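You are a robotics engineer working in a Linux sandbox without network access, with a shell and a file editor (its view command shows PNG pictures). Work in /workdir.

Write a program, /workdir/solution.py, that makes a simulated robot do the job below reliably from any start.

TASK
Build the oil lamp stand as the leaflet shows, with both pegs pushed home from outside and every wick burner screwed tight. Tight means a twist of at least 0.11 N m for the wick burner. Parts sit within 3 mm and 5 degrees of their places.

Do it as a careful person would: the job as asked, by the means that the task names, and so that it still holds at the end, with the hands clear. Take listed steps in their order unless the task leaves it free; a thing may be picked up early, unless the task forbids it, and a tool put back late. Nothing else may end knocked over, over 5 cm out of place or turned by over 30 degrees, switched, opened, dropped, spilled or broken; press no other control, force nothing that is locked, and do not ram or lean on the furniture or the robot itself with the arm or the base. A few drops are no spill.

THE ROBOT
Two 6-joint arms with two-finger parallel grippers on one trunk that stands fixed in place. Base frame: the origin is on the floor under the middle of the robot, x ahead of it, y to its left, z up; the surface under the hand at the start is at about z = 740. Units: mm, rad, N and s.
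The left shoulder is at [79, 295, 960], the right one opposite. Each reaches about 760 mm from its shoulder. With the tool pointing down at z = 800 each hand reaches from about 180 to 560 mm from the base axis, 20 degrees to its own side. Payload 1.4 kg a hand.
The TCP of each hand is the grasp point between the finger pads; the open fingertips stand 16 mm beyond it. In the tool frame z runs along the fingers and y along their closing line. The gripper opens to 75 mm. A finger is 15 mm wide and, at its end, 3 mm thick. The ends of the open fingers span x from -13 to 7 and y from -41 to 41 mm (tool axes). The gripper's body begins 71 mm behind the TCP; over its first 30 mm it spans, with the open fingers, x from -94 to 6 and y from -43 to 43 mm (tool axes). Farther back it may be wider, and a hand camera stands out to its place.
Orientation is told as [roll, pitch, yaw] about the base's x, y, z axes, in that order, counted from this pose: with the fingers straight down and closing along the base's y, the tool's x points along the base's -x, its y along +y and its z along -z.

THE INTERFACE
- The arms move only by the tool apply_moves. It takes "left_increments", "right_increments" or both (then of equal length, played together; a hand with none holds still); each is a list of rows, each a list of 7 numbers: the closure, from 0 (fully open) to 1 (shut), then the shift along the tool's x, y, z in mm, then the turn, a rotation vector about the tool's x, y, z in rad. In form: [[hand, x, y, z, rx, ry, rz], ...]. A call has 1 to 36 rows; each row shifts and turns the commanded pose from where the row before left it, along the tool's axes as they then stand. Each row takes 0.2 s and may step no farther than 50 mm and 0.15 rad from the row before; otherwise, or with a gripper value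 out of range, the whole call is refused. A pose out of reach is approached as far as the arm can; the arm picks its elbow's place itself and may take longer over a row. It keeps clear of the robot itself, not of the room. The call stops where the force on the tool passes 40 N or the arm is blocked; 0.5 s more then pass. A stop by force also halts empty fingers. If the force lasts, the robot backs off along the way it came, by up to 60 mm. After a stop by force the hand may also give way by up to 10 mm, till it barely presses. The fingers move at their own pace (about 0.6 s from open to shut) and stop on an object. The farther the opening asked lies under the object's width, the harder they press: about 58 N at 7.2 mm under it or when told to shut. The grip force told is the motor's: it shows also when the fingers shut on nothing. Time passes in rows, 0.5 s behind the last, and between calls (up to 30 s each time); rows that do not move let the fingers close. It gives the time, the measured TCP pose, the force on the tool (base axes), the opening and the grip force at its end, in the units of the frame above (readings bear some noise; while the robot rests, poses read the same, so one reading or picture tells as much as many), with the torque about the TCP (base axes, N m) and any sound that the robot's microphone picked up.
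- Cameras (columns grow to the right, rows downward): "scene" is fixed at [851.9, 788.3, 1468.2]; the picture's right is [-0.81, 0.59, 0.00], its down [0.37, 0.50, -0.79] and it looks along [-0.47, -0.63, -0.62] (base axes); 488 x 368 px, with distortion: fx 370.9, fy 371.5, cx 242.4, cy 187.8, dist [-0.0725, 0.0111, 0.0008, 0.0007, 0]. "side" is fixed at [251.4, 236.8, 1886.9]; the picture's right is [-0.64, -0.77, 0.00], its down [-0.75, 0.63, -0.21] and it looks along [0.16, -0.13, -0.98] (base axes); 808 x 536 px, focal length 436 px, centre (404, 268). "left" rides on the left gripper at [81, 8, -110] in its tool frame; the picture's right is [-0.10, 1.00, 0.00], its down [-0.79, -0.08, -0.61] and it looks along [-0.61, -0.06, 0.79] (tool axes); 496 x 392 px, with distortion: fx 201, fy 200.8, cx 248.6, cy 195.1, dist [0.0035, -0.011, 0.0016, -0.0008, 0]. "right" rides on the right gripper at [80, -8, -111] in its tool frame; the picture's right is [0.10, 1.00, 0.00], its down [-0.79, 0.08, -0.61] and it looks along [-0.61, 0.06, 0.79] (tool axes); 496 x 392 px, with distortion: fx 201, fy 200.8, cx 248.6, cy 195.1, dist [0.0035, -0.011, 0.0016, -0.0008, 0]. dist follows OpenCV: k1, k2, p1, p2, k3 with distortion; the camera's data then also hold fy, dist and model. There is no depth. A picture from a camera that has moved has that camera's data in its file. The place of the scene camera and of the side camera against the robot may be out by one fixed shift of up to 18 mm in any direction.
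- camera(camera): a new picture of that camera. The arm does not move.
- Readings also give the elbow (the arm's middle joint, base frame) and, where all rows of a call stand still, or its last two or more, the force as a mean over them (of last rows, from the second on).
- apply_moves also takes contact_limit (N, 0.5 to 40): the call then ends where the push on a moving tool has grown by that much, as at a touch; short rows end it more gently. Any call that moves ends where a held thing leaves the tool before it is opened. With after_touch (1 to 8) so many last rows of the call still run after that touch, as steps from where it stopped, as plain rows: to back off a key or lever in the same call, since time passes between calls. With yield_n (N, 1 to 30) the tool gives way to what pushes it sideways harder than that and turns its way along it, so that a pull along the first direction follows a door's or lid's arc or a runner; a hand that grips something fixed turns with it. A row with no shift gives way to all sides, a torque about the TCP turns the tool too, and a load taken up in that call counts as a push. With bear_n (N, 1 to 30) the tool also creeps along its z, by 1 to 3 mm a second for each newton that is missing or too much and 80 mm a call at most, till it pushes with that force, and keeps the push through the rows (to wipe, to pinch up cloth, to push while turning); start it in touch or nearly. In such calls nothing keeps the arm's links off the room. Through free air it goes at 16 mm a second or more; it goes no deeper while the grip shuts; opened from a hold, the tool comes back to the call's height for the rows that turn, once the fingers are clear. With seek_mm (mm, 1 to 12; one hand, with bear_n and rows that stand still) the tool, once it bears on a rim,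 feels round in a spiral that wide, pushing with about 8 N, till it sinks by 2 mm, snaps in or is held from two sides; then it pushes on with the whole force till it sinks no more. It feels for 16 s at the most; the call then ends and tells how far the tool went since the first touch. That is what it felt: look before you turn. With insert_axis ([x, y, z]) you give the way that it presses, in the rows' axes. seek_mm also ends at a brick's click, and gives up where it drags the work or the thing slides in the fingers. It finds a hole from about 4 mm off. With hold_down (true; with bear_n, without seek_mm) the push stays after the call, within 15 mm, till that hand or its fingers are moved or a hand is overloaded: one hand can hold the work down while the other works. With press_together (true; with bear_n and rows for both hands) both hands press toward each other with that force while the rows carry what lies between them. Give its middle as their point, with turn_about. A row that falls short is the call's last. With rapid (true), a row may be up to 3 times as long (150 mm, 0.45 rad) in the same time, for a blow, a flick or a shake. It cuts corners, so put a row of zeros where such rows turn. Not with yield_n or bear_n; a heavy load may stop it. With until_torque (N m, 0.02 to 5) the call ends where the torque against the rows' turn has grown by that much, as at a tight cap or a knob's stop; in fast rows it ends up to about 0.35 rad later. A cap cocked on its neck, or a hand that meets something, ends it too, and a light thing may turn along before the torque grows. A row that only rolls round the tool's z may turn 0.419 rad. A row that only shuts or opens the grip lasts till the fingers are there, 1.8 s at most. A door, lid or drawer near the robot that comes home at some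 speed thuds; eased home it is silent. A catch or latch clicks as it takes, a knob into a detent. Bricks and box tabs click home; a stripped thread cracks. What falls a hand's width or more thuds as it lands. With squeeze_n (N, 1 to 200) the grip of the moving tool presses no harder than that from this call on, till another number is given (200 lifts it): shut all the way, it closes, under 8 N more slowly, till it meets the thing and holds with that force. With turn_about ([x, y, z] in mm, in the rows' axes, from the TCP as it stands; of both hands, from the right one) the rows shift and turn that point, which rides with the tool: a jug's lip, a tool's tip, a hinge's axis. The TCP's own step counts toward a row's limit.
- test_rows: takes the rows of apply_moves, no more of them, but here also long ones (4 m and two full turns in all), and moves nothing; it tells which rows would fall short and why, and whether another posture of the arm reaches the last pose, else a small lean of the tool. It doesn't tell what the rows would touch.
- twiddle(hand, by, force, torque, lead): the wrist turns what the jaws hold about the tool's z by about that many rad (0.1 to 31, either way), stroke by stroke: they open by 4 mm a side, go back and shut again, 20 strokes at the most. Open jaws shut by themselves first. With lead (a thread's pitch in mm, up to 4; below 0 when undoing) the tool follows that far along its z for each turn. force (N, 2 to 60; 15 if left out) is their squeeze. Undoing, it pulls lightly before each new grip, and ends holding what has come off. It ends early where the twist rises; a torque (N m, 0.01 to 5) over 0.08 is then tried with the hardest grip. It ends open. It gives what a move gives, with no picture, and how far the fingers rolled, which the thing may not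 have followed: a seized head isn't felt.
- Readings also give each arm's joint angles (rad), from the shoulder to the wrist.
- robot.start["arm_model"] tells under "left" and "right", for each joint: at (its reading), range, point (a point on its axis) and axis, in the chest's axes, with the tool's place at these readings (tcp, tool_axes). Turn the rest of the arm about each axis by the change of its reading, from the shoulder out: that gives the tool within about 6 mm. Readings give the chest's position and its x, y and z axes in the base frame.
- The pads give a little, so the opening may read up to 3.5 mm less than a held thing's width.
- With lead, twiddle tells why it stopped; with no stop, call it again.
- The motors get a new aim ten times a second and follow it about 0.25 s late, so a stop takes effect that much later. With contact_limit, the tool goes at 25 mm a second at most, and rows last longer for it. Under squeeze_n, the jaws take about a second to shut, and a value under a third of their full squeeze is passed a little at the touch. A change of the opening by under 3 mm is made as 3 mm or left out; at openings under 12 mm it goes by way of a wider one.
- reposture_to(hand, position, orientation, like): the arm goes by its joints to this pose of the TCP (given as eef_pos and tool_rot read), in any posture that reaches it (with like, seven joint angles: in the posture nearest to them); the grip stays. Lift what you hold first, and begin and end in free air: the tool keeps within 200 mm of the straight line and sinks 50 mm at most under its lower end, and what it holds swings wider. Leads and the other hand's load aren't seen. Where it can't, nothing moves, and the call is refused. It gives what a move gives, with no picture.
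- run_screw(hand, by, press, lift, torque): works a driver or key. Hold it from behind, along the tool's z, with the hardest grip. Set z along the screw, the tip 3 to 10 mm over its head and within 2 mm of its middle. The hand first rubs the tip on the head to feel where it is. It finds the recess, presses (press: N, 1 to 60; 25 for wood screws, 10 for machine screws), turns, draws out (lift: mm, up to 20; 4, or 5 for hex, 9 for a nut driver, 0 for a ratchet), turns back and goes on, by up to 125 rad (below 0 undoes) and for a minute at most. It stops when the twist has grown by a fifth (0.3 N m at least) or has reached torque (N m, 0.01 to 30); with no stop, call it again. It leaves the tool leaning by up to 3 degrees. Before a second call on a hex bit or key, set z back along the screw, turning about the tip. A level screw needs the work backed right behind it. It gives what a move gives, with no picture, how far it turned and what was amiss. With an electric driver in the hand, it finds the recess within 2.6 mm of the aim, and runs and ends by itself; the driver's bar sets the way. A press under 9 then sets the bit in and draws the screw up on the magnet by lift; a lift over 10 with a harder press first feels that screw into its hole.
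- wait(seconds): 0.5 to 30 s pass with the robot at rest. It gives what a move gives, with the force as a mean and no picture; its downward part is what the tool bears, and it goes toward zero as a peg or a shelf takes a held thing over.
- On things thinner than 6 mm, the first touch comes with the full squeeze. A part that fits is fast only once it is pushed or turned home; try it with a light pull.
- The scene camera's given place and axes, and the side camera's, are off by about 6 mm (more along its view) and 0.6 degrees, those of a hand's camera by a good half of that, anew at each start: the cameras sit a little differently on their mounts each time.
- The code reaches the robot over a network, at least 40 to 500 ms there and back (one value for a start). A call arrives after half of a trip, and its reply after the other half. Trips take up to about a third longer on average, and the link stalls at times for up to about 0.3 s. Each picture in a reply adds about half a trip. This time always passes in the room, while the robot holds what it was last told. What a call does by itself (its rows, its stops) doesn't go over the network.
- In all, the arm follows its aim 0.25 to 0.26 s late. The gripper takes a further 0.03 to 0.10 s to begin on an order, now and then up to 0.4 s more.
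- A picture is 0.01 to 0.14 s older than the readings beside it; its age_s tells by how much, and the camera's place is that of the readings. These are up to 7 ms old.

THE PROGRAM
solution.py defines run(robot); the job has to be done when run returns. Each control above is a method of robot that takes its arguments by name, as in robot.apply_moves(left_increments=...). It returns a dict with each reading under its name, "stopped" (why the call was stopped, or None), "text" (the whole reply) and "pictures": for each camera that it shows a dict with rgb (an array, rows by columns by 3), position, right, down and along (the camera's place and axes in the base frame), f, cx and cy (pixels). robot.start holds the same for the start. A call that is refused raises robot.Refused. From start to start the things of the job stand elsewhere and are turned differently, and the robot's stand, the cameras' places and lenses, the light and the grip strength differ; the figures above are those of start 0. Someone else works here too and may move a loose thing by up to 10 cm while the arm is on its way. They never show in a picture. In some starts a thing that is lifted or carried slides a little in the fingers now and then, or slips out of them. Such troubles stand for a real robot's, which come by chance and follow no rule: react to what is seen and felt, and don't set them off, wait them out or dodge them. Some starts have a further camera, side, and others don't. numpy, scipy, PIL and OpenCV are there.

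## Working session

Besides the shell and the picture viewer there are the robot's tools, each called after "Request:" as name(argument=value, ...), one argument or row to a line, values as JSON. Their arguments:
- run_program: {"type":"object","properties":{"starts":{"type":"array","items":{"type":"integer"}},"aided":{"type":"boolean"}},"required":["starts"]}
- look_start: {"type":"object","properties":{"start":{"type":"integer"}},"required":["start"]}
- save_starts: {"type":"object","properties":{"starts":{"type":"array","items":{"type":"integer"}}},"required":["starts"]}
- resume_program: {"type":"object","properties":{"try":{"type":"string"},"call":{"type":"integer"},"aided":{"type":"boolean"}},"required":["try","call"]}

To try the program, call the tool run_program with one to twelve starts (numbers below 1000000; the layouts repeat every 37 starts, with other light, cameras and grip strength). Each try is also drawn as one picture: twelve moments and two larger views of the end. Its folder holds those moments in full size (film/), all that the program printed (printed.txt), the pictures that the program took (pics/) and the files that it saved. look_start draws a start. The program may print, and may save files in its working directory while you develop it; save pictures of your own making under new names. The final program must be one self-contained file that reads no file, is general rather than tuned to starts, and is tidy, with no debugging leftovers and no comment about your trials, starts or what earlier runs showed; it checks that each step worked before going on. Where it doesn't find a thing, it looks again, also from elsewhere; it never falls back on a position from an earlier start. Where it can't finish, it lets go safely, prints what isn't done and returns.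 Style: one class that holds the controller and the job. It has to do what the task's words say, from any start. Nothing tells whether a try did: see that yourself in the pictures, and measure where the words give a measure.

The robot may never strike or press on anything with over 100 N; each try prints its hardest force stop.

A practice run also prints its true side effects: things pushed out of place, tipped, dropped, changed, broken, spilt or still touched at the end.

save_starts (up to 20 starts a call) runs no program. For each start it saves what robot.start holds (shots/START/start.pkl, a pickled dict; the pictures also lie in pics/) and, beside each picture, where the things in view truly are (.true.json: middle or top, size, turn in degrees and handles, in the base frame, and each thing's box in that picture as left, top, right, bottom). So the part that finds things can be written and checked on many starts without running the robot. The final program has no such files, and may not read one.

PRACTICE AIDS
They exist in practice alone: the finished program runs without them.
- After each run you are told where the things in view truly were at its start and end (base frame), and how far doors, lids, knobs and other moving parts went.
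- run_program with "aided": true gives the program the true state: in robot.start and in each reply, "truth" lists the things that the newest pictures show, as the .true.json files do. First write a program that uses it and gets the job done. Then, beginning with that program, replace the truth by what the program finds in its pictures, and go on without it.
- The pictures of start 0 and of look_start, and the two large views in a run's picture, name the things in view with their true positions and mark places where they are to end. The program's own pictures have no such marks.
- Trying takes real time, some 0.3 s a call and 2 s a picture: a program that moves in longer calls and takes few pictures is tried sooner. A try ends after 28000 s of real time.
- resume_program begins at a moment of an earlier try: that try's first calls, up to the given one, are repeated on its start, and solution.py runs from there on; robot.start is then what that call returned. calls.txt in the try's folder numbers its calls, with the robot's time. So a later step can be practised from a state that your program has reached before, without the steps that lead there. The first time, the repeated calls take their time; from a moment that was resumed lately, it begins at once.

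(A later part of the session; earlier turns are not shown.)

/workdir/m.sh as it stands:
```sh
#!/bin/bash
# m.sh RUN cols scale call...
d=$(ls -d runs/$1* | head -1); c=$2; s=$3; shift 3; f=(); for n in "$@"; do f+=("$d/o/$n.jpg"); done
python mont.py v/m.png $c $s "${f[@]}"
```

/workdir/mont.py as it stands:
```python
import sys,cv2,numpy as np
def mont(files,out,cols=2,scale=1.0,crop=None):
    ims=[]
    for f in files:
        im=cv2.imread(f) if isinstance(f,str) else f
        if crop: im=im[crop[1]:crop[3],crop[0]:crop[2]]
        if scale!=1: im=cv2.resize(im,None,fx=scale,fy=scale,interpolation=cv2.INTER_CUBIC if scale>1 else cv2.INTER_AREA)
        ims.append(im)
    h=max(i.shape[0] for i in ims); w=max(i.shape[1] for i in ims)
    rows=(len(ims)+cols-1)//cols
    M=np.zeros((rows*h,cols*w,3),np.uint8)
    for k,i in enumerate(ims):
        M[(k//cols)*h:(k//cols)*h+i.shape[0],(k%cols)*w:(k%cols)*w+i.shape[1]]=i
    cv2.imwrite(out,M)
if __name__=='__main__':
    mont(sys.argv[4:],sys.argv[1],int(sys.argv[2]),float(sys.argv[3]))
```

Request:
run_program(
  starts=[149,157,159,160,161,162,164,165,167,183,170,174],
)

```text
start 149: the program ran to its end; ended at 2629 s after 1167 calls; force stops 0; side effects: none; picture: runs/035_start149/film.png
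truly, at the start (base frame, mm): lamp stand base middle [402.0, 47.0, 755.0], turned -91.0 degrees; lamp rail middle [301.0, 81.0, 749.0], turned -91.0 degrees; stand post middle [530.0, 377.0, 796.0], turned -95.0 degrees; locking peg middle [178.0, 159.0, 748.0], turned -90.0 degrees; stand post middle [507.0, -19.0, 796.0], turned -48.0 degrees; locking peg middle [221.0, -138.0, 748.0], turned -88.0 degrees; green oil lamp middle [306.0, 364.0, 766.0], turned -100.0 degrees; glass chimney middle [220.0, 336.0, 771.0], turned -129.0 degrees; yellow oil lamp middle [536.0, 93.0, 766.0], turned 92.0 degrees; glass chimney middle [196.0, 408.0, 771.0], turned -116.0 degrees; yellow oil lamp middle [272.0, -271.0, 766.0], turned 60.0 degrees; glass chimney middle [208.0, 0.0, 771.0], turned 132.0 degrees; green oil lamp middle [498.0, -204.0, 766.0], turned 96.0 degrees; glass chimney middle [370.0, -316.0, 771.0], turned 46.0 degrees; crescent finial middle [269.0, -188.0, 828.0], turned 116.0 degrees; wick burner middle [543.0, 229.0, 757.0], turned -23.0 degrees
truly, at the end (base frame, mm): lamp stand base middle [402.0, 46.0, 755.0], turned -91.0 degrees; lamp rail middle [402.0, 47.0, 827.0], turned -91.0 degrees; stand post middle [406.0, 225.0, 804.0], turned -91.0 degrees; locking peg middle [406.0, 231.0, 844.0], turned 89.0 degrees; stand post middle [399.0, -131.0, 804.0], turned -91.0 degrees; locking peg middle [399.0, -138.0, 844.0], turned 89.0 degrees; green oil lamp middle [405.0, 172.0, 850.0], turned -67.0 degrees; glass chimney middle [405.0, 96.0, 897.0], turned -121.0 degrees; yellow oil lamp middle [404.0, 95.0, 850.0], turned -84.0 degrees; glass chimney middle [404.0, 173.0, 897.0], turned -96.0 degrees; yellow oil lamp middle [402.0,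 0.0, 850.0], turned -83.0 degrees; glass chimney middle [399.0, -77.0, 897.0], turned 122.0 degrees; green oil lamp middle [399.0, -78.0, 850.0], turned 151.0 degrees; glass chimney middle [401.0, 1.0, 897.0], turned 90.0 degrees; crescent finial middle [403.0, 47.0, 912.0], turned -92.0 degrees; wick burner middle [405.0, 172.0, 884.0], turned 16.0 degrees
Setback: a peg is not home yet
Setback: the green is not where it was
The lamp stand is built.

start 157: the program ran to its end; ended at 2829 s after 1240 calls; force stops 0; side effects: none; picture: runs/035_start157/film.png
truly, at the start (base frame, mm): lamp stand base middle [456.0, 70.0, 755.0], turned -90.0 degrees; lamp rail middle [342.0, 71.0, 749.0], turned -88.0 degrees; stand post middle [601.0, 159.0, 796.0], turned 131.0 degrees; locking peg middle [233.0, 138.0, 748.0], turned -115.0 degrees; stand post middle [565.0, -132.0, 796.0], turned -63.0 degrees; locking peg middle [276.0, -51.0, 748.0], turned -84.0 degrees; green oil lamp middle [561.0, 261.0, 766.0], turned -1.0 degrees; glass chimney middle [561.0, 329.0, 771.0], turned -14.0 degrees; yellow oil lamp middle [323.0, 473.0, 766.0], turned -32.0 degrees; glass chimney middle [298.0, 546.0, 771.0], turned -161.0 degrees; yellow oil lamp middle [396.0, -233.0, 766.0], turned -122.0 degrees; glass chimney middle [613.0, -260.0, 771.0], turned 130.0 degrees; green oil lamp middle [492.0, -393.0, 766.0], turned -13.0 degrees; glass chimney middle [509.0, -188.0, 771.0], turned 85.0 degrees; crescent finial middle [232.0, -152.0, 828.0], turned -40.0 degrees; wick burner middle [258.0, 281.0, 757.0], turned 153.0 degrees
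truly, at the end (base frame, mm): lamp stand base middle [456.0, 70.0, 755.0], turned -90.0 degrees; lamp rail middle [457.0, 70.0, 827.0], turned -90.0 degrees; stand post middle [457.0, 248.0, 804.0], turned 90.0 degrees; locking peg middle [456.0, 255.0, 844.0], turned 90.0 degrees; stand post middle [456.0, -108.0, 804.0], turned -90.0 degrees; locking peg middle [456.0, -115.0, 844.0], turned 90.0 degrees; green oil lamp middle [456.0, 195.0, 850.0], turned -100.0 degrees; glass chimney middle [456.0, 118.0, 897.0], turned -45.0 degrees; yellow oil lamp middle [456.0, 118.0, 850.0], turned -20.0 degrees; glass chimney middle [455.0, 195.0, 897.0], turned 131.0 degrees; yellow oil lamp middle [457.0, 22.0, 850.0], turned 135.0 degrees; glass chimney middle [458.0, 23.0, 897.0], turned 171.0 degrees; green oil lamp middle [456.0, -54.0, 850.0], turned 44.0 degrees; glass chimney middle [455.0, -54.0, 897.0], turned 150.0 degrees; crescent finial middle [457.0, 70.0, 912.0], turned 90.0 degrees; wick burner middle [456.0, 195.0, 884.0], turned 79.0 degrees
Setback: the peg does not sit right
Setback: the finial does not sit right
The lamp stand is built.

start 159: the program ran to its end; ended at 2286 s after 1065 calls; force stops 0; side effects: none; picture: runs/035_start159/film.png
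truly, at the start (base frame, mm): lamp stand base middle [394.0, 87.0, 755.0], turned -91.0 degrees; lamp rail middle [294.0, -11.0, 749.0], turned -90.0 degrees; stand post middle [475.0, 510.0, 796.0], turned 14.0 degrees; locking peg middle [189.0, 220.0, 748.0], turned -84.0 degrees; stand post middle [417.0, -318.0, 796.0], turned -22.0 degrees; locking peg middle [211.0, -76.0, 748.0], turned -92.0 degrees; green oil lamp middle [517.0, 189.0, 766.0], turned -89.0 degrees; glass chimney middle [615.0, 292.0, 771.0], turned -142.0 degrees; yellow oil lamp middle [367.0, 460.0, 766.0], turned 151.0 degrees; glass chimney middle [224.0, 416.0, 771.0], turned 7.0 degrees; yellow oil lamp middle [436.0, -175.0, 766.0], turned 142.0 degrees; glass chimney middle [292.0, -296.0, 771.0], turned 116.0 degrees; green oil lamp middle [497.0, 49.0, 766.0], turned 121.0 degrees; glass chimney middle [572.0, -223.0, 771.0], turned -136.0 degrees; crescent finial middle [592.0, -316.0, 828.0], turned 10.0 degrees; wick burner middle [446.0, 404.0, 757.0], turned -93.0 degrees
truly, at the end (base frame, mm): lamp stand base middle [394.0, 87.0, 755.0], turned -91.0 degrees; lamp rail middle [394.0, 88.0, 827.0], turned -92.0 degrees; stand post middle [398.0, 266.0, 804.0], turned -91.0 degrees; locking peg middle [399.0, 273.0, 844.0], turned 88.0 degrees; stand post middle [390.0, -90.0, 804.0], turned 89.0 degrees; locking peg middle [390.0, -97.0, 844.0], turned 88.0 degrees; green oil lamp middle [397.0, 212.0, 850.0], turned 15.0 degrees; glass chimney middle [397.0, 135.0, 897.0], turned -153.0 degrees; yellow oil lamp middle [396.0, 136.0, 850.0], turned 160.0 degrees; glass chimney middle [397.0, 213.0, 897.0], turned -49.0 degrees; yellow oil lamp middle [392.0,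 40.0, 850.0], turned 39.0 degrees; glass chimney middle [391.0, -37.0, 897.0], turned 128.0 degrees; green oil lamp middle [391.0, -37.0, 850.0], turned -125.0 degrees; glass chimney middle [392.0, 42.0, 897.0], turned -124.0 degrees; crescent finial middle [394.0, 88.0, 912.0], turned 89.0 degrees; wick burner middle [392.0, 40.0, 884.0], turned 47.0 degrees
The lamp stand is built.

start 160: the program ran to its end; ended at 2449 s after 1228 calls; force stops 0; side effects: none; picture: runs/035_start160/film.png
truly, at the start (base frame, mm): lamp stand base middle [419.0, 59.0, 755.0], turned -89.0 degrees; lamp rail middle [298.0, 131.0, 749.0], turned -85.0 degrees; stand post middle [315.0, 389.0, 796.0], turned -90.0 degrees; locking peg middle [185.0, 73.0, 748.0], turned -106.0 degrees; stand post middle [574.0, 105.0, 796.0], turned -34.0 degrees; locking peg middle [209.0, -47.0, 748.0], turned -106.0 degrees; green oil lamp middle [513.0, 279.0, 766.0], turned -3.0 degrees; glass chimney middle [383.0, 460.0, 771.0], turned 85.0 degrees; yellow oil lamp middle [237.0, 450.0, 766.0], turned -63.0 degrees; glass chimney middle [482.0, 488.0, 771.0], turned -136.0 degrees; yellow oil lamp middle [311.0, -213.0, 766.0], turned -148.0 degrees; glass chimney middle [470.0, -197.0, 771.0], turned 152.0 degrees; green oil lamp middle [262.0, -136.0, 766.0], turned -121.0 degrees; glass chimney middle [220.0, -242.0, 771.0], turned 106.0 degrees; crescent finial middle [538.0, -119.0, 828.0], turned -107.0 degrees; wick burner middle [203.0, 261.0, 757.0], turned 13.0 degrees
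truly, at the end (base frame, mm): lamp stand base middle [419.0, 58.0, 755.0], turned -89.0 degrees; lamp rail middle [419.0, 59.0, 827.0], turned -89.0 degrees; stand post middle [416.0, 237.0, 804.0], turned -89.0 degrees; locking peg middle [416.0, 244.0, 844.0], turned 91.0 degrees; stand post middle [422.0, -119.0, 804.0], turned -89.0 degrees; locking peg middle [422.0, -126.0, 844.0], turned 91.0 degrees; green oil lamp middle [417.0, 184.0, 850.0], turned 71.0 degrees; glass chimney middle [417.0, 184.0, 897.0], turned 39.0 degrees; yellow oil lamp middle [418.0, 108.0, 850.0], turned -102.0 degrees; glass chimney middle [417.0, 107.0, 897.0], turned 177.0 degrees; yellow oil lamp middle [421.0, 12.0, 850.0], turned -129.0 degrees; glass chimney middle [422.0, 12.0, 897.0], turned -138.0 degrees; green oil lamp middle [420.0, -66.0, 850.0], turned -76.0 degrees; glass chimney middle [420.0, -66.0, 897.0], turned 165.0 degrees; crescent finial middle [419.0, 59.0, 912.0], turned -88.0 degrees; wick burner middle [417.0, 184.0, 884.0], turned 137.0 degrees
Setback: the peg does not sit right
Setback: a peg is not home yet
The lamp stand is built.

start 161: the program ran to its end; ended at 2443 s after 1247 calls; force stops 0; side effects: none; picture: runs/035_start161/film.png
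truly, at the start (base frame, mm): lamp stand base middle [460.0, -79.0, 755.0], turned -92.0 degrees; lamp rail middle [337.0, 41.0, 749.0], turned -92.0 degrees; stand post middle [499.0, 256.0, 796.0], turned -54.0 degrees; locking peg middle [278.0, 105.0, 748.0], turned -90.0 degrees; stand post middle [669.0, -409.0, 796.0], turned 10.0 degrees; locking peg middle [249.0, -132.0, 748.0], turned -86.0 degrees; green oil lamp middle [582.0, 59.0, 766.0], turned 170.0 degrees; glass chimney middle [333.0, 336.0, 771.0], turned -40.0 degrees; yellow oil lamp middle [256.0, 415.0, 766.0], turned -15.0 degrees; glass chimney middle [573.0, 320.0, 771.0], turned 130.0 degrees; yellow oil lamp middle [261.0, -211.0, 766.0], turned 141.0 degrees; glass chimney middle [544.0, -507.0, 771.0], turned 48.0 degrees; green oil lamp middle [678.0, -323.0, 766.0], turned -79.0 degrees; glass chimney middle [373.0, -409.0, 771.0], turned 15.0 degrees; crescent finial middle [498.0, -368.0, 828.0], turned 22.0 degrees; wick burner middle [257.0, -55.0, 757.0], turned 146.0 degrees
truly, at the end (base frame, mm): lamp stand base middle [460.0, -79.0, 755.0], turned -92.0 degrees; lamp rail middle [460.0, -79.0, 827.0], turned -92.0 degrees; stand post middle [466.0, 98.0, 804.0], turned -92.0 degrees; locking peg middle [466.0, 105.0, 844.0], turned 88.0 degrees; stand post middle [453.0, -257.0, 804.0], turned 88.0 degrees; locking peg middle [452.0, -264.0, 844.0], turned 87.0 degrees; green oil lamp middle [465.0, 45.0, 850.0], turned 96.0 degrees; glass chimney middle [465.0, 44.0, 897.0], turned -76.0 degrees; yellow oil lamp middle [461.0, -31.0, 850.0], turned 81.0 degrees; glass chimney middle [460.0, -30.0, 897.0], turned 82.0 degrees; yellow oil lamp middle [456.0, -127.0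, 850.0], turned 53.0 degrees; glass chimney middle [456.0, -127.0, 897.0], turned 99.0 degrees; green oil lamp middle [453.0, -205.0, 850.0], turned 36.0 degrees; glass chimney middle [453.0, -204.0, 897.0], turned 60.0 degrees; crescent finial middle [459.0, -80.0, 912.0], turned 86.0 degrees; wick burner middle [456.0, -127.0, 884.0], turned 44.0 degrees
Setback: the yellow is not where it was
The lamp stand is built.

start 162: the program ran to its end; ended at 2602 s after 1146 calls; force stops 0; side effects: none; picture: runs/035_start162/film.png
truly, at the start (base frame, mm): lamp stand base middle [400.0, 107.0, 755.0], turned -89.0 degrees; lamp rail middle [270.0, 102.0, 749.0], turned -90.0 degrees; stand post middle [513.0, 243.0, 796.0], turned 15.0 degrees; locking peg middle [201.0, 177.0, 748.0], turned -90.0 degrees; stand post middle [321.0, -220.0, 796.0], turned 147.0 degrees; locking peg middle [206.0, 83.0, 748.0], turned -118.0 degrees; green oil lamp middle [234.0, 441.0, 766.0], turned 93.0 degrees; glass chimney middle [394.0, 423.0, 771.0], turned 69.0 degrees; yellow oil lamp middle [317.0, 385.0, 766.0], turned 134.0 degrees; glass chimney middle [606.0, 431.0, 771.0], turned -16.0 degrees; yellow oil lamp middle [559.0, -145.0, 766.0], turned 7.0 degrees; glass chimney middle [400.0, -291.0, 771.0], turned 139.0 degrees; green oil lamp middle [504.0, 21.0, 766.0], turned -160.0 degrees; glass chimney middle [350.0, -150.0, 771.0], turned 173.0 degrees; crescent finial middle [467.0, -341.0, 828.0], turned -166.0 degrees; wick burner middle [382.0, 572.0, 757.0], turned 26.0 degrees
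truly, at the end (base frame, mm): lamp stand base middle [400.0, 107.0, 755.0], turned -89.0 degrees; lamp rail middle [400.0, 108.0, 827.0], turned -89.0 degrees; stand post middle [397.0, 286.0, 804.0], turned 91.0 degrees; locking peg middle [404.0, -77.0, 844.0], turned -89.0 degrees; stand post middle [404.0, -70.0, 804.0], turned 91.0 degrees; locking peg middle [397.0, 292.0, 844.0], turned -89.0 degrees; green oil lamp middle [397.0, 233.0, 850.0], turned 59.0 degrees; glass chimney middle [396.0, 233.0, 897.0], turned 33.0 degrees; yellow oil lamp middle [400.0, 155.0, 850.0], turned 111.0 degrees; glass chimney middle [401.0, 155.0, 897.0], turned -60.0 degrees; yellow oil lamp middle [400.0, 60.0, 850.0], turned 117.0 degrees; glass chimney middle [400.0, -17.0, 897.0], turned 137.0 degrees; green oil lamp middle [401.0, -17.0, 850.0], turned -153.0 degrees; glass chimney middle [400.0, 61.0, 897.0], turned 173.0 degrees; crescent finial middle [400.0, 108.0, 912.0], turned -90.0 degrees; wick burner middle [400.0, 155.0, 884.0], turned 62.0 degrees
Setback: the post is not where it was
Setback: the yellow is not where it was
The lamp stand is built.

start 164: the program ran to its end; ended at 2588 s after 1259 calls; force stops 0; side effects: none; picture: runs/035_start164/film.png
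truly, at the start (base frame, mm): lamp stand base middle [397.0, 29.0, 755.0], turned -91.0 degrees; lamp rail middle [293.0, 59.0, 749.0], turned -89.0 degrees; stand post middle [204.0, 241.0, 796.0], turned 16.0 degrees; locking peg middle [209.0, 100.0, 748.0], turned -115.0 degrees; stand post middle [498.0, -207.0, 796.0], turned 71.0 degrees; locking peg middle [204.0, 23.0, 748.0], turned -83.0 degrees; green oil lamp middle [237.0, 347.0, 766.0], turned -55.0 degrees; glass chimney middle [361.0, 537.0, 771.0], turned -65.0 degrees; yellow oil lamp middle [492.0, 318.0, 766.0], turned -88.0 degrees; glass chimney middle [495.0, 238.0, 771.0], turned 117.0 degrees; yellow oil lamp middle [334.0, -244.0, 766.0], turned -113.0 degrees; glass chimney middle [341.0, -315.0, 771.0], turned 64.0 degrees; green oil lamp middle [563.0, -324.0, 766.0], turned -1.0 degrees; glass chimney middle [249.0, -213.0, 771.0], turned -100.0 degrees; crescent finial middle [414.0, -284.0, 828.0], turned 54.0 degrees; wick burner middle [379.0, 417.0, 757.0], turned -148.0 degrees
truly, at the end (base frame, mm): lamp stand base middle [397.0, 29.0, 755.0], turned -91.0 degrees; lamp rail middle [397.0, 30.0, 827.0], turned -91.0 degrees; stand post middle [399.0, 208.0, 804.0], turned -91.0 degrees; locking peg middle [399.0, 214.0, 844.0], turned 89.0 degrees; stand post middle [395.0, -148.0, 804.0], turned 89.0 degrees; locking peg middle [394.0, -155.0, 844.0], turned 89.0 degrees; glass chimney middle [396.0, 79.0, 897.0], turned -137.0 degrees; yellow oil lamp middle [397.0, 78.0, 850.0], turned 69.0 degrees; glass chimney middle [398.0, 155.0, 897.0], turned 125.0 degrees; yellow oil lamp middle [396.0, -17.0, 850.0], turned -22.0 degrees; glass chimney middle [396.0,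 -17.0, 897.0], turned 96.0 degrees; green oil lamp middle [394.0, -95.0, 850.0], turned 101.0 degrees; glass chimney middle [393.0, -96.0, 897.0], turned -136.0 degrees; crescent finial middle [397.0, 30.0, 912.0], turned 88.0 degrees; wick burner middle [399.0, 154.0, 884.0], turned -89.0 degrees; wick burner middle [397.0, 78.0, 884.0], turned -86.0 degrees
Setback: the burner is not where it was
Setback: stopped in row 15 (right hand): the held thing left the tool; the commanded pose is now the measured one
The lamp stand is built.

start 165: the program ran to its end; ended at 2994 s after 1140 calls; force stops 0; side effects: none; picture: runs/035_start165/film.png
truly, at the start (base frame, mm): lamp stand base middle [413.0, 127.0, 755.0], turned -88.0 degrees; lamp rail middle [288.0, 157.0, 749.0], turned -88.0 degrees; stand post middle [374.0, 406.0, 796.0], turned -102.0 degrees; locking peg middle [204.0, 219.0, 748.0], turned -88.0 degrees; stand post middle [491.0, -135.0, 796.0], turned -148.0 degrees; locking peg middle [186.0, 51.0, 748.0], turned -92.0 degrees; green oil lamp middle [569.0, 228.0, 766.0], turned -2.0 degrees; glass chimney middle [357.0, 538.0, 771.0], turned -174.0 degrees; yellow oil lamp middle [225.0, 416.0, 766.0], turned -50.0 degrees; glass chimney middle [507.0, 369.0, 771.0], turned 98.0 degrees; yellow oil lamp middle [212.0, -190.0, 766.0], turned 17.0 degrees; glass chimney middle [394.0, -173.0, 771.0], turned 146.0 degrees; green oil lamp middle [533.0, -18.0, 766.0], turned 105.0 degrees; glass chimney middle [401.0, -258.0, 771.0], turned -125.0 degrees; crescent finial middle [577.0, -173.0, 828.0], turned -65.0 degrees; wick burner middle [193.0, 298.0, 757.0], turned 29.0 degrees
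truly, at the end (base frame, mm): lamp stand base middle [413.0, 127.0, 755.0], turned -88.0 degrees; lamp rail middle [414.0, 128.0, 827.0], turned -89.0 degrees; stand post middle [409.0, 305.0, 804.0], turned -88.0 degrees; stand post middle [418.0, -50.0, 804.0], turned -88.0 degrees; locking peg middle [418.0, -57.0, 844.0], turned 91.0 degrees; green oil lamp middle [412.0, 254.0, 850.0], turned -140.0 degrees; glass chimney middle [411.0, 254.0, 897.0], turned 137.0 degrees; yellow oil lamp middle [414.0, 80.0, 850.0], turned -175.0 degrees; glass chimney middle [410.0, 177.0, 897.0], turned 84.0 degrees; yellow oil lamp middle [412.0, 176.0, 850.0], turned 74.0 degrees; glass chimney middle [417.0, 5.0, 897.0], turned -175.0 degrees; green oil lamp middle [416.0, 4.0, 850.0], turned 167.0 degrees; glass chimney middle [414.0, 80.0, 897.0], turned -78.0 degrees; crescent finial middle [414.0, 128.0, 912.0], turned -89.0 degrees; wick burner middle [412.0, 176.0, 884.0], turned -9.0 degrees; wick burner middle [414.0, 80.0, 884.0], turned -111.0 degrees
Setback: the peg does not sit right
The lamp stand is built.

start 167: the program ran to its end; ended at 2645 s after 1196 calls; force stops 0; side effects: none; picture: runs/035_start167/film.png
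truly, at the start (base frame, mm): lamp stand base middle [446.0, -57.0, 755.0], turned -89.0 degrees; lamp rail middle [326.0, -44.0, 749.0], turned -87.0 degrees; stand post middle [584.0, -29.0, 796.0], turned 158.0 degrees; locking peg middle [251.0, -32.0, 748.0], turned -102.0 degrees; stand post middle [558.0, -110.0, 796.0], turned 134.0 degrees; locking peg middle [243.0, -162.0, 748.0], turned -98.0 degrees; green oil lamp middle [560.0, 290.0, 766.0], turned 107.0 degrees; glass chimney middle [442.0, 244.0, 771.0], turned 11.0 degrees; yellow oil lamp middle [559.0, 164.0, 766.0], turned -72.0 degrees; glass chimney middle [356.0, 291.0, 771.0], turned 17.0 degrees; yellow oil lamp middle [455.0, -479.0, 766.0], turned 10.0 degrees; glass chimney middle [487.0, -309.0, 771.0], turned 82.0 degrees; green oil lamp middle [332.0, -357.0, 766.0], turned 27.0 degrees; glass chimney middle [247.0, -454.0, 771.0], turned 131.0 degrees; crescent finial middle [635.0, -250.0, 828.0], turned 119.0 degrees; wick burner middle [245.0, -98.0, 757.0], turned 170.0 degrees
truly, at the end (base frame, mm): lamp stand base middle [446.0, -57.0, 755.0], turned -89.0 degrees; lamp rail middle [446.0, -56.0, 827.0], turned -89.0 degrees; stand post middle [442.0, 122.0, 804.0], turned 91.0 degrees; locking peg middle [442.0, 128.0, 844.0], turned 91.0 degrees; stand post middle [449.0, -234.0, 804.0], turned 91.0 degrees; locking peg middle [449.0, -241.0, 844.0], turned 91.0 degrees; green oil lamp middle [443.0, 69.0, 850.0], turned -45.0 degrees; glass chimney middle [446.0, -7.0, 897.0], turned -30.0 degrees; yellow oil lamp middle [446.0, -7.0, 850.0], turned 108.0 degrees; glass chimney middle [442.0, 70.0, 897.0], turned -11.0 degrees; yellow oil lamp middle [445.0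, -104.0, 850.0], turned -125.0 degrees; glass chimney middle [446.0, -180.0, 897.0], turned 133.0 degrees; green oil lamp middle [447.0, -181.0, 850.0], turned 139.0 degrees; glass chimney middle [445.0, -104.0, 897.0], turned -134.0 degrees; crescent finial middle [446.0, -56.0, 912.0], turned 92.0 degrees; wick burner middle [447.0, -181.0, 884.0], turned -175.0 degrees
The lamp stand is built.

start 183: the program ran to its end; ended at 2468 s after 1208 calls; force stops 0; side effects: none; picture: runs/035_start183/film.png
truly, at the start (base frame, mm): lamp stand base middle [404.0, -7.0, 755.0], turned -91.0 degrees; lamp rail middle [304.0, -53.0, 749.0], turned -91.0 degrees; stand post middle [518.0, 359.0, 796.0], turned -83.0 degrees; locking peg middle [222.0, 132.0, 748.0], turned -100.0 degrees; stand post middle [625.0, -192.0, 796.0], turned -90.0 degrees; locking peg middle [184.0, 3.0, 748.0], turned -96.0 degrees; green oil lamp middle [527.0, 65.0, 766.0], turned 35.0 degrees; glass chimney middle [386.0, 317.0, 771.0], turned -127.0 degrees; yellow oil lamp middle [536.0, 219.0, 766.0], turned 2.0 degrees; glass chimney middle [194.0, 253.0, 771.0], turned -175.0 degrees; yellow oil lamp middle [511.0, -114.0, 766.0], turned 106.0 degrees; glass chimney middle [363.0, -312.0, 771.0], turned 8.0 degrees; green oil lamp middle [535.0, -460.0, 766.0], turned 4.0 degrees; glass chimney middle [660.0, -374.0, 771.0], turned 12.0 degrees; crescent finial middle [374.0, -450.0, 828.0], turned 163.0 degrees; wick burner middle [276.0, 215.0, 757.0], turned 70.0 degrees
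truly, at the end (base frame, mm): lamp stand base middle [404.0, -7.0, 755.0], turned -91.0 degrees; lamp rail middle [404.0, -6.0, 827.0], turned -91.0 degrees; stand post middle [408.0, 172.0, 804.0], turned -91.0 degrees; locking peg middle [408.0, 178.0, 844.0], turned 89.0 degrees; stand post middle [400.0, -184.0, 804.0], turned -91.0 degrees; locking peg middle [400.0, -190.0, 844.0], turned 89.0 degrees; green oil lamp middle [406.0, 119.0, 850.0], turned -175.0 degrees; glass chimney middle [406.0, 43.0, 897.0], turned -177.0 degrees; yellow oil lamp middle [405.0, 43.0, 850.0], turned 48.0 degrees; glass chimney middle [405.0, 119.0, 897.0], turned -161.0 degrees; yellow oil lamp middle [403.0, -54.0, 850.0], turned -158.0 degrees; glass chimney middle [401.0, -128.0, 897.0], turned 44.0 degrees; green oil lamp middle [401.0, -129.0, 850.0], turned 151.0 degrees; glass chimney middle [403.0, -53.0, 897.0], turned 32.0 degrees; crescent finial middle [404.0, -6.0, 912.0], turned -92.0 degrees; wick burner middle [405.0, 43.0, 884.0], turned 150.0 degrees
The lamp stand is built.

start 170: the program ran to its end; ended at 3765 s after 1433 calls; force stops 0; side effects: none; picture: runs/035_start170/film.png
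truly, at the start (base frame, mm): lamp stand base middle [406.0, 20.0, 755.0], turned -90.0 degrees; lamp rail middle [300.0, 56.0, 749.0], turned -88.0 degrees; stand post middle [550.0, 106.0, 796.0], turned 137.0 degrees; locking peg middle [231.0, 68.0, 748.0], turned -103.0 degrees; stand post middle [511.0, 32.0, 796.0], turned 111.0 degrees; locking peg middle [189.0, -66.0, 748.0], turned -95.0 degrees; green oil lamp middle [300.0, 316.0, 766.0], turned 107.0 degrees; glass chimney middle [213.0, 469.0, 771.0], turned 88.0 degrees; yellow oil lamp middle [541.0, 292.0, 766.0], turned -98.0 degrees; glass chimney middle [529.0, 185.0, 771.0], turned 38.0 degrees; yellow oil lamp middle [538.0, -115.0, 766.0], turned 101.0 degrees; glass chimney middle [501.0, -238.0, 771.0], turned -4.0 degrees; green oil lamp middle [662.0, -251.0, 766.0], turned -34.0 degrees; glass chimney middle [333.0, -256.0, 771.0], turned 171.0 degrees; crescent finial middle [217.0, -459.0, 747.0], turned -6.0 degrees; wick burner middle [320.0, 505.0, 757.0], turned -64.0 degrees
truly, at the end (base frame, mm): lamp stand base middle [406.0, 20.0, 755.0], turned -90.0 degrees; lamp rail middle [406.0, 21.0, 827.0], turned -90.0 degrees; stand post middle [406.0, -158.0, 804.0], turned 90.0 degrees; locking peg middle [407.0, 205.0, 844.0], turned 90.0 degrees; stand post middle [406.0, 198.0, 804.0], turned 90.0 degrees; locking peg middle [406.0, -164.0, 844.0], turned 90.0 degrees; green oil lamp middle [551.0, 103.0, 762.0], turned -177.0 degrees; glass chimney middle [213.0, 469.0, 771.0], turned 88.0 degrees; yellow oil lamp middle [406.0, 69.0, 850.0], turned -171.0 degrees; glass chimney middle [565.0, 220.0, 771.0], turned 69.0 degrees; yellow oil lamp middle [405.0, -27.0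, 850.0], turned -179.0 degrees; glass chimney middle [501.0, -238.0, 771.0], turned -4.0 degrees; green oil lamp middle [405.0, -104.0, 850.0], turned 69.0 degrees; glass chimney middle [333.0, -256.0, 771.0], turned 171.0 degrees; crescent finial middle [217.0, -459.0, 747.0], turned -6.0 degrees; wick burner middle [406.0, 69.0, 884.0], turned 178.0 degrees
Setback: the hand does not get to the burner
Setback: the burner does not sit right
Setback: the burner is not where it was
Setback: the burner is not found
Setback: the burner is not found
Setback: the burner is not found
Setback: the burner is not found
Setback: the burner is not found
Setback: the burner is not found
Setback: the burner is not found
Setback: the burner is not found
Setback: the burner is not found
Not done: burner, chimney, chimney, chimney, chimney, finial

start 174: the program ran to its end; ended at 288 s after 144 calls; force stops 0; side effects: pelita post1 is still touched; picture: runs/035_start174/film.png
truly, at the start (base frame, mm): lamp stand base middle [566.0, 5.0, 755.0], turned -83.0 degrees; lamp rail middle [443.0, 77.0, 749.0], turned -90.0 degrees; stand post middle [715.0, 395.0, 796.0], turned -103.0 degrees; locking peg middle [345.0, 190.0, 748.0], turned -119.0 degrees; stand post middle [707.0, -99.0, 796.0], turned 146.0 degrees; locking peg middle [336.0, -82.0, 748.0], turned -63.0 degrees; green oil lamp middle [700.0, 250.0, 766.0], turned 97.0 degrees; glass chimney middle [523.0, 384.0, 771.0], turned 145.0 degrees; yellow oil lamp middle [497.0, 519.0, 766.0], turned -168.0 degrees; glass chimney middle [377.0, 341.0, 771.0], turned 164.0 degrees; yellow oil lamp middle [711.0, -33.0, 766.0], turned 177.0 degrees; glass chimney middle [402.0, -199.0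, 771.0], turned 36.0 degrees; green oil lamp middle [414.0, -372.0, 766.0], turned -15.0 degrees; glass chimney middle [450.0, -263.0, 771.0], turned 90.0 degrees; crescent finial middle [679.0, -212.0, 828.0], turned -163.0 degrees; wick burner middle [344.0, 58.0, 757.0], turned 109.0 degrees
truly, at the end (base frame, mm): lamp stand base middle [566.0, 5.0, 755.0], turned -83.0 degrees; lamp rail middle [443.0, 77.0, 749.0], turned -90.0 degrees; stand post middle [545.0, 182.0, 804.0], turned -83.0 degrees; locking peg middle [345.0, 190.0, 748.0], turned -119.0 degrees; stand post middle [578.0, -172.0, 842.0], turned 97.0 degrees; locking peg middle [336.0, -82.0, 748.0], turned -63.0 degrees; green oil lamp middle [700.0, 250.0, 766.0], turned 97.0 degrees; glass chimney middle [523.0, 384.0, 771.0], turned 145.0 degrees; yellow oil lamp middle [497.0, 519.0, 766.0], turned -168.0 degrees; yellow oil lamp middle [383.0, -508.0, 766.0], turned 102.0 degrees; glass chimney middle [402.0, -199.0, 771.0], turned 36.0 degrees; green oil lamp middle [414.0, -372.0, 766.0], turned -15.0 degrees; glass chimney middle [450.0, -263.0, 771.0], turned 90.0 degrees; crescent finial middle [679.0, -212.0, 828.0], turned -163.0 degrees; wick burner middle [344.0, 58.0, 757.0], turned 109.0 degrees; wick burner middle [356.0, 408.0, 757.0], turned 128.0 degrees
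solution.py:557: RuntimeWarning: invalid value encountered in cast
  cv2.fillPoly(mask, [np.rint(pixels * 8).astype(np.int32)], 1, shift=3)
solution.py:552: RuntimeWarning: invalid value encountered in cast
  columns, rows = np.clip(np.rint(pixels), 0, view.size - 1).astype(int).T
Setback: index -9223372036854775808 is out of bounds for axis 0 with size 392
  r = _umath_linalg.det(a, signature=signature)
Setback: SVD did not converge
Setback: SVD did not converge
Setback: SVD did not converge
Setback: SVD did not converge
Setback: SVD did not converge
Setback: SVD did not converge
Setback: SVD did not converge
Setback: SVD did not converge
Setback: SVD did not converge
Setback: SVD did not converge
Setback: SVD did not converge
rm/_rotation.pyx", line 1159, in scipy.spatial.transform._rotation.Rotation.from_matrix
    u, s, vh = gufunc(a, signature=signature)
               ~~~~~~^^^^^^^^^^^^^^^^^^^^^^^^
    raise LinAlgError("SVD did not converge")
numpy.linalg.LinAlgError: SVD did not converge
```

```bash
cd /workdir; sed -n '/MOVE post/,$p' runs/035_start174/ev.txt | tail -n +20 | grep -v " CK " | cut -c1-170 | sed -n '1,60p' | grep -v "^  *File\|^    \|Traceback"
```

```text
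 104  218.5   look l release>sight 6/0  
 104  218.5   confirm post [-0.2, 0.7, 0.1, -0.2, 0.2, 0.4] [-0.1, 0.1, 0.1, -0.0, 0.1, 0.1]
 104  218.5 MOVE post[710.0, -99.0, 740.0] left -> seat [589.0, -172.0, 748.0] w 22 tilt 70 70
 106  225.4   look l check>sight 4/0  
 108  230.0   look l check>sight 4/0  
 110  236.1   look l check>sight 2/1  
 112  243.0   shut [21.6] [22]
 113  243.0   look l carry_out>pick 2/1   load post sup0.77 n140 col0.91 w0.59 step[3.5, -2.3, -0.3, -0.1, -0.0, 0.0]
 114  245.3   relax l follow [2.0, -4.0, -48.0, 23.0, -5.0, 3.0]
 116  246.3   look l pick>check_load 2/0   load post sup0.77 n140 col0.90 w0.65 step[1.0, -0.8, 0.2, -0.1, -0.1, -0.0]
 117  253.5   relax l follow [7.0, 23.0, -25.0, 6.0, -20.0, -11.0]
 119  254.4   look l align>check_load 5/3 ['burner:0.51/0.49/0.30/b0.0']  load post sup0.69 n140 col0.96 w0.38 step[0.0, -0.1, -0.1, 0.1, 0.0, 0.0]
 121  259.0   relax l follow [0.0, -27.0, -20.0, 42.0, -14.0, 15.0]
 123  261.5   relax l follow [5.0, 5.0, 7.0, -3.0, -15.0, 12.0]
 125  264.1   relax l follow [8.0, 15.0, 21.0, -12.0, -2.0, 3.0]
 127  265.1   look l align>check_load 8/0   load post sup0.82 n140 col0.98 w0.71 step[0.0, 0.5, -0.1, 0.3, -0.0, -0.1]
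 129  269.2   relax l follow [7.0, -38.0, -6.0, -9.0, -3.0, 14.0]
 131  271.8   relax l follow [7.0, 11.0, 0.0, -1.0, -14.0, 13.0]
 134  274.7   look l align>check_load 7/0   load post sup0.75 n120 col0.97 w0.57 step[0.1, 0.1, 0.2, 0.2, -0.0, 0.0]
 135  277.3   relax l follow [2.0, -46.0, 29.0, -34.0, -18.0, 10.0]
 138  280.8   relax l follow [2.0, 12.0, -4.0, 4.0, -17.0, -9.0]
 141  285.4   tap rim 22 [-0.7, -2.7, 25.8] [2.6, -0.3, 20.0, -0.2, -1.1, -0.6] up 0
 142  285.4   look l enter>check_load 6/1 ['post:0.46/0.95/0.09/b0.0']  load post sup0.46 n119 col0.95 w0.09 step[-0.5, 0.2, 0.2, 0.0, 0.1, 0.0]
 143  287.6   sink 26 0 [5.1, -2.6, 22.8, -0.5, -1.5, -1.0] [6.6, 1.9, 55.9, 0.7, -2.2, -1.0] [-5.0, 3.2, -0.6]
 144  287.6 SETBACK IndexError index -9223372036854775808 is out of bounds for axis 0 with size 392 advance>carry_out>insert>enter>align>check_load>view>note_table>in_sig
```

```bash
cd /workdir && sed -n '/MOVE burner/,$p' runs/035_start170/ev.txt | grep -v " CK \|  look\|relax\|stroke" | sed 's/\.0\([],]\)/\1/g' | cut -c1-170 | head -70
```

```text
 613 1501.2 MOVE burner[322, 505, 740] left -> seat [407, 68, 873] w 30 tilt 10 10
 622 1524.8   shut [28.9] [30]
 637 1550.5   tap rim 9.7 [0.4, 0.4, 13.2] [-0.4, -0.3, 5.3, -0.2, 0, 0] up 0
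 639 1552.8   sink 3.2 0 [-0.5, -0.5, 5.5, -0.2, 0.1, 0] [-1.4, -0.8, 5.6, -0.2, 0.2, 0] [3.9, -2.3, 6]
 643 1559.1   confirm burner [-0.7, -0.5, 5.8, -0.1, 0.3, 0] [-0.3, -0, 6.4, -0, 0, 0]
 643 1559.1 SCREW burner[406, 67, 873]
 643 1559.1   grip left tilt 0 [6.81, 4.45]
 747 1853.5 MOVE burner[302, -318, 740] right -> seat [409, -27, 873] w 30 tilt 10 10
 756 1878.3   shut [28.9] [30]
 767 1900.2   tap rim 9.7 [-0.3, 0.3, 13.7] [-0.9, 0.5, 5.8, 0.2, 0.1, -0] up 0
 769 1902.7   sink 3.2 0 [-0.2, 0.2, 6.1, 0.1, 0.1, -0] [-0, 0.1, 6.1, 0.1, 0.1, -0] [0.3, 0.7, 4.8]
 773 1909.1   confirm burner [-0.2, -0.1, 6.1, 0.2, -0.4, 0] [-0.1, -0.1, 6.1, 0.2, -0.2, 0]
 773 1909.1 SCREW burner[408, -27, 873]
 773 1909.1   grip right tilt 10 [8.12, 5.76]
 885 2199.7 MOVE burner[219, 272, 740] left -> seat [407, 146, 873] w 30 tilt 0 0
 906 2234.4 SETBACK Setback the hand does not get to the burner advance>carry_out>pick>approach
 906 2234.4 RECOVER
 909 2240.3   missing []
 909 2240.3 MOVE burner[219, 272, 740] left -> seat [407, 146, 873] w 30 tilt 0 0
 920 2265.2   shut [28.9] [30]
 939 2297.0   tap rim 9.7 [-0, -0.3, 13] [1.3, 2.6, 7, 0.4, -0.3, 0] up 0
 941 2299.5   sink 3.2 0 [1.7, 3.3, 7.3, 0.4, -0.4, 0] [2.1, 2.4, 7.3, 0.3, -0.2, 0] [1.8, -1.1, 6.1]
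 953 2327.5   confirm burner [0.9, 3.3, 7.4, -0.3, -0.5, 0] [0.7, 3.4, 7.9, -2, -0.9, 0]
 953 2327.5 SETBACK Setback the burner does not sit right advance>carry_out>insert>confirm
 953 2327.5 RECOVER
 957 2334.5   missing []
 957 2334.5 MOVE burner[404, 147, 875] left -> seat [407, 146, 873] w 30 tilt 12 10
 961 2344.5 SETBACK Setback the burner is not where it was advance>carry_out>pick>approach>check
 961 2344.5 RECOVER
 976 2387.8   LOSE burner[404, 147, 874] weed
 989 2432.4   missing ['burner']
 989 2432.4 MOVE burner[213, -146, 740] right -> seat [407, -105, 873] w 30 tilt 10 10
 999 2458.1   shut [28.9] [30]
1007 2473.6   tap rim 9.7 [-0.2, 0.2, 13.6] [0, -1.1, 5.4, -0.2, -0, 0] up 0
1009 2475.8   sink 3.2 0 [-0, -0.4, 5.5, -0.2, -0.1, 0] [0.3, -0.9, 5.5, -0.4, -0.1, 0] [2.7, 0.7, 4]
1013 2482.9   confirm burner [-0.2, -0.9, 5.5, -0.6, -0.1, 0] [-0.1, -0.4, 6.2, -0, -0.1, 0]
1013 2482.9 RECOVER
1041 2575.0   missing ['burner']
1041 2575.0 SCREW burner[407, -105, 873]
1041 2575.0   grip right tilt 0 [7.85, 5.5]
1145 2863.3 RECOVER
1161 2912.3   LOSE chimney[531, 186, 740] weed
1172 2947.4   missing ['burner']
1172 2947.4 SETBACK Setback the burner is not found advance
1172 2947.4 RECOVER
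1206 3055.0   missing ['burner']
1206 3055.0 SETBACK Setback the burner is not found advance
1206 3055.0 RECOVER
1237 3143.7   missing ['burner']
1237 3143.7 SETBACK Setback the burner is not found advance
1237 3143.7 RECOVER
1269 3244.2   missing ['burner']
1269 3244.2 SETBACK Setback the burner is not found advance
1269 3244.2 RECOVER
1301 3345.3   missing ['burner']
1301 3345.3 SETBACK Setback the burner is not found advance
1301 3345.3 RECOVER
1339 3458.5   missing ['burner']
1339 3458.5 SETBACK Setback the burner is not found advance
1339 3458.5 RECOVER
1367 3550.8   missing ['burner']
1367 3550.8 SETBACK Setback the burner is not found advance
1367 3550.8 RECOVER
1399 3654.7   missing ['burner']
1399 3654.7 SETBACK Setback the burner is not found advance
1399 3654.7 RECOVER
1429 3754.4   missing ['burner']
1429 3754.4 SETBACK Setback the burner is not found advance
1433 3764.7 END ['burner', 'chimney', 'chimney', 'chimney', 'chimney', 'finial']
```

```bash
cd /workdir && awk '$1>=885 && $1<=992' runs/035_start170/ev.txt | grep -v " CK " | sed 's/\.0\([],]\)/\1/g' | cut -c1-190 | sed -n '28,75p'; ls runs/035_start170/o | sort -n | awk -F. '$1>935 && $1<990' | tr '\n' ' '
```

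```text
 935 2289.8   look l align>check_load 15/0   load burner sup0.83 n63 col0.61 w0.75 step[-0, -0, 0.1, -0, -0, 0]
 939 2297.0   tap rim 9.7 [-0, -0.3, 13] [1.3, 2.6, 7, 0.4, -0.3, 0] up 0
 940 2297.0   look l enter>check_load 14/1 ['burner:0.14/0.20/0.18/b0.2']  load burner sup0.14 n64 col0.20 w0.18 step[0, -0, 0.2, -0, -0.1, 0]
 941 2299.5   sink 3.2 0 [1.7, 3.3, 7.3, 0.4, -0.4, 0] [2.1, 2.4, 7.3, 0.3, -0.2, 0] [1.8, -1.1, 6.1]
 942 2302.1   relax l release [7, 23, 41, -30, 0, 5]
 944 2306.3   relax l follow [1, -27, -16, 11, -2, -4]
 946 2307.2   look l release>sight 16/0  
 948 2313.9   look l confirm>peek 1/0  
 949 2320.9   relax l follow [-7, -14, -22, 17, -19, -13]
 951 2322.2   look l confirm>peek 11/0  
 953 2327.5   look l confirm>peek 10/0  
 953 2327.5   confirm burner [0.9, 3.3, 7.4, -0.3, -0.5, 0] [0.7, 3.4, 7.9, -2, -0.9, 0]
 953 2327.5 SETBACK Setback the burner does not sit right advance>carry_out>insert>confirm
 953 2327.5 RECOVER
 953 2327.5   relax l let_go [9, -18, 13, -14, 15, 11]
 955 2332.6   relax l follow [9, -17, -19, 15, 16, 9]
 956 2333.6   relax r let_go [1, -3, 2, -1, 1, 0]
 957 2334.5   missing []
 957 2334.5 MOVE burner[404, 147, 875] left -> seat [407, 146, 873] w 30 tilt 12 10
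 959 2341.1   look l check>sight 15/0  
 961 2344.5   look l check>sight 13/1 ['burner:0.50/0.54/0.47/b0.1'] 
 961 2344.5 SETBACK Setback the burner is not where it was advance>carry_out>pick>approach>check
 961 2344.5 RECOVER
 961 2344.5   relax l let_go [-8, 16, 6, -7, 6, -12]
 963 2349.3   relax r let_go [1, -4, -1, -0, -0, 1]
 966 2355.4   look l hunt>peek 13/1 ['peg:0.50/0.96/0.19/b0.0'] 
 968 2360.3   look l hunt>peek 9/0  
 970 2364.7   look l hunt>peek 8/0  
 972 2372.3   look l hunt>peek 2/0  
 974 2380.9   look l hunt>peek 8/0  
 976 2387.8   LOSE burner[404, 147, 874] weed
 976 2387.8   look l hunt>peek 8/1  
 978 2394.5   look l hunt>peek 5/1 ['green:0.40/0.29/0.43/b0.0'] 
 980 2398.6   look l hunt>peek 7/1 ['burner:0.25/0.70/0.30/b0.0'] 
 983 2409.4   look l hunt>peek 10/0  
 985 2415.8   look l hunt>peek 2/0  
 987 2424.6   look l hunt>peek 5/0  
 989 2432.4   look l hunt>peek 0/0  
 989 2432.4   missing ['burner']
 989 2432.4 MOVE burner[213, -146, 740] right -> seat [407, -105, 873] w 30 tilt 10 10
 992 2445.1   look r check>sight 8/0  
940.jpg 946.jpg 948.jpg 951.jpg 953.jpg 959.jpg 961.jpg 966.jpg 968.jpg 970.jpg 972.jpg 974.jpg 976.jpg 978.jpg 980.jpg 983.jpg 985.jpg 987.jpg 989.jpg 
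```

```bash
cd /workdir && ./m.sh 035_start170 3 0.55 935 940 946 951 959 961 966 976 978 980 983 987
```

```text
(no output)
```

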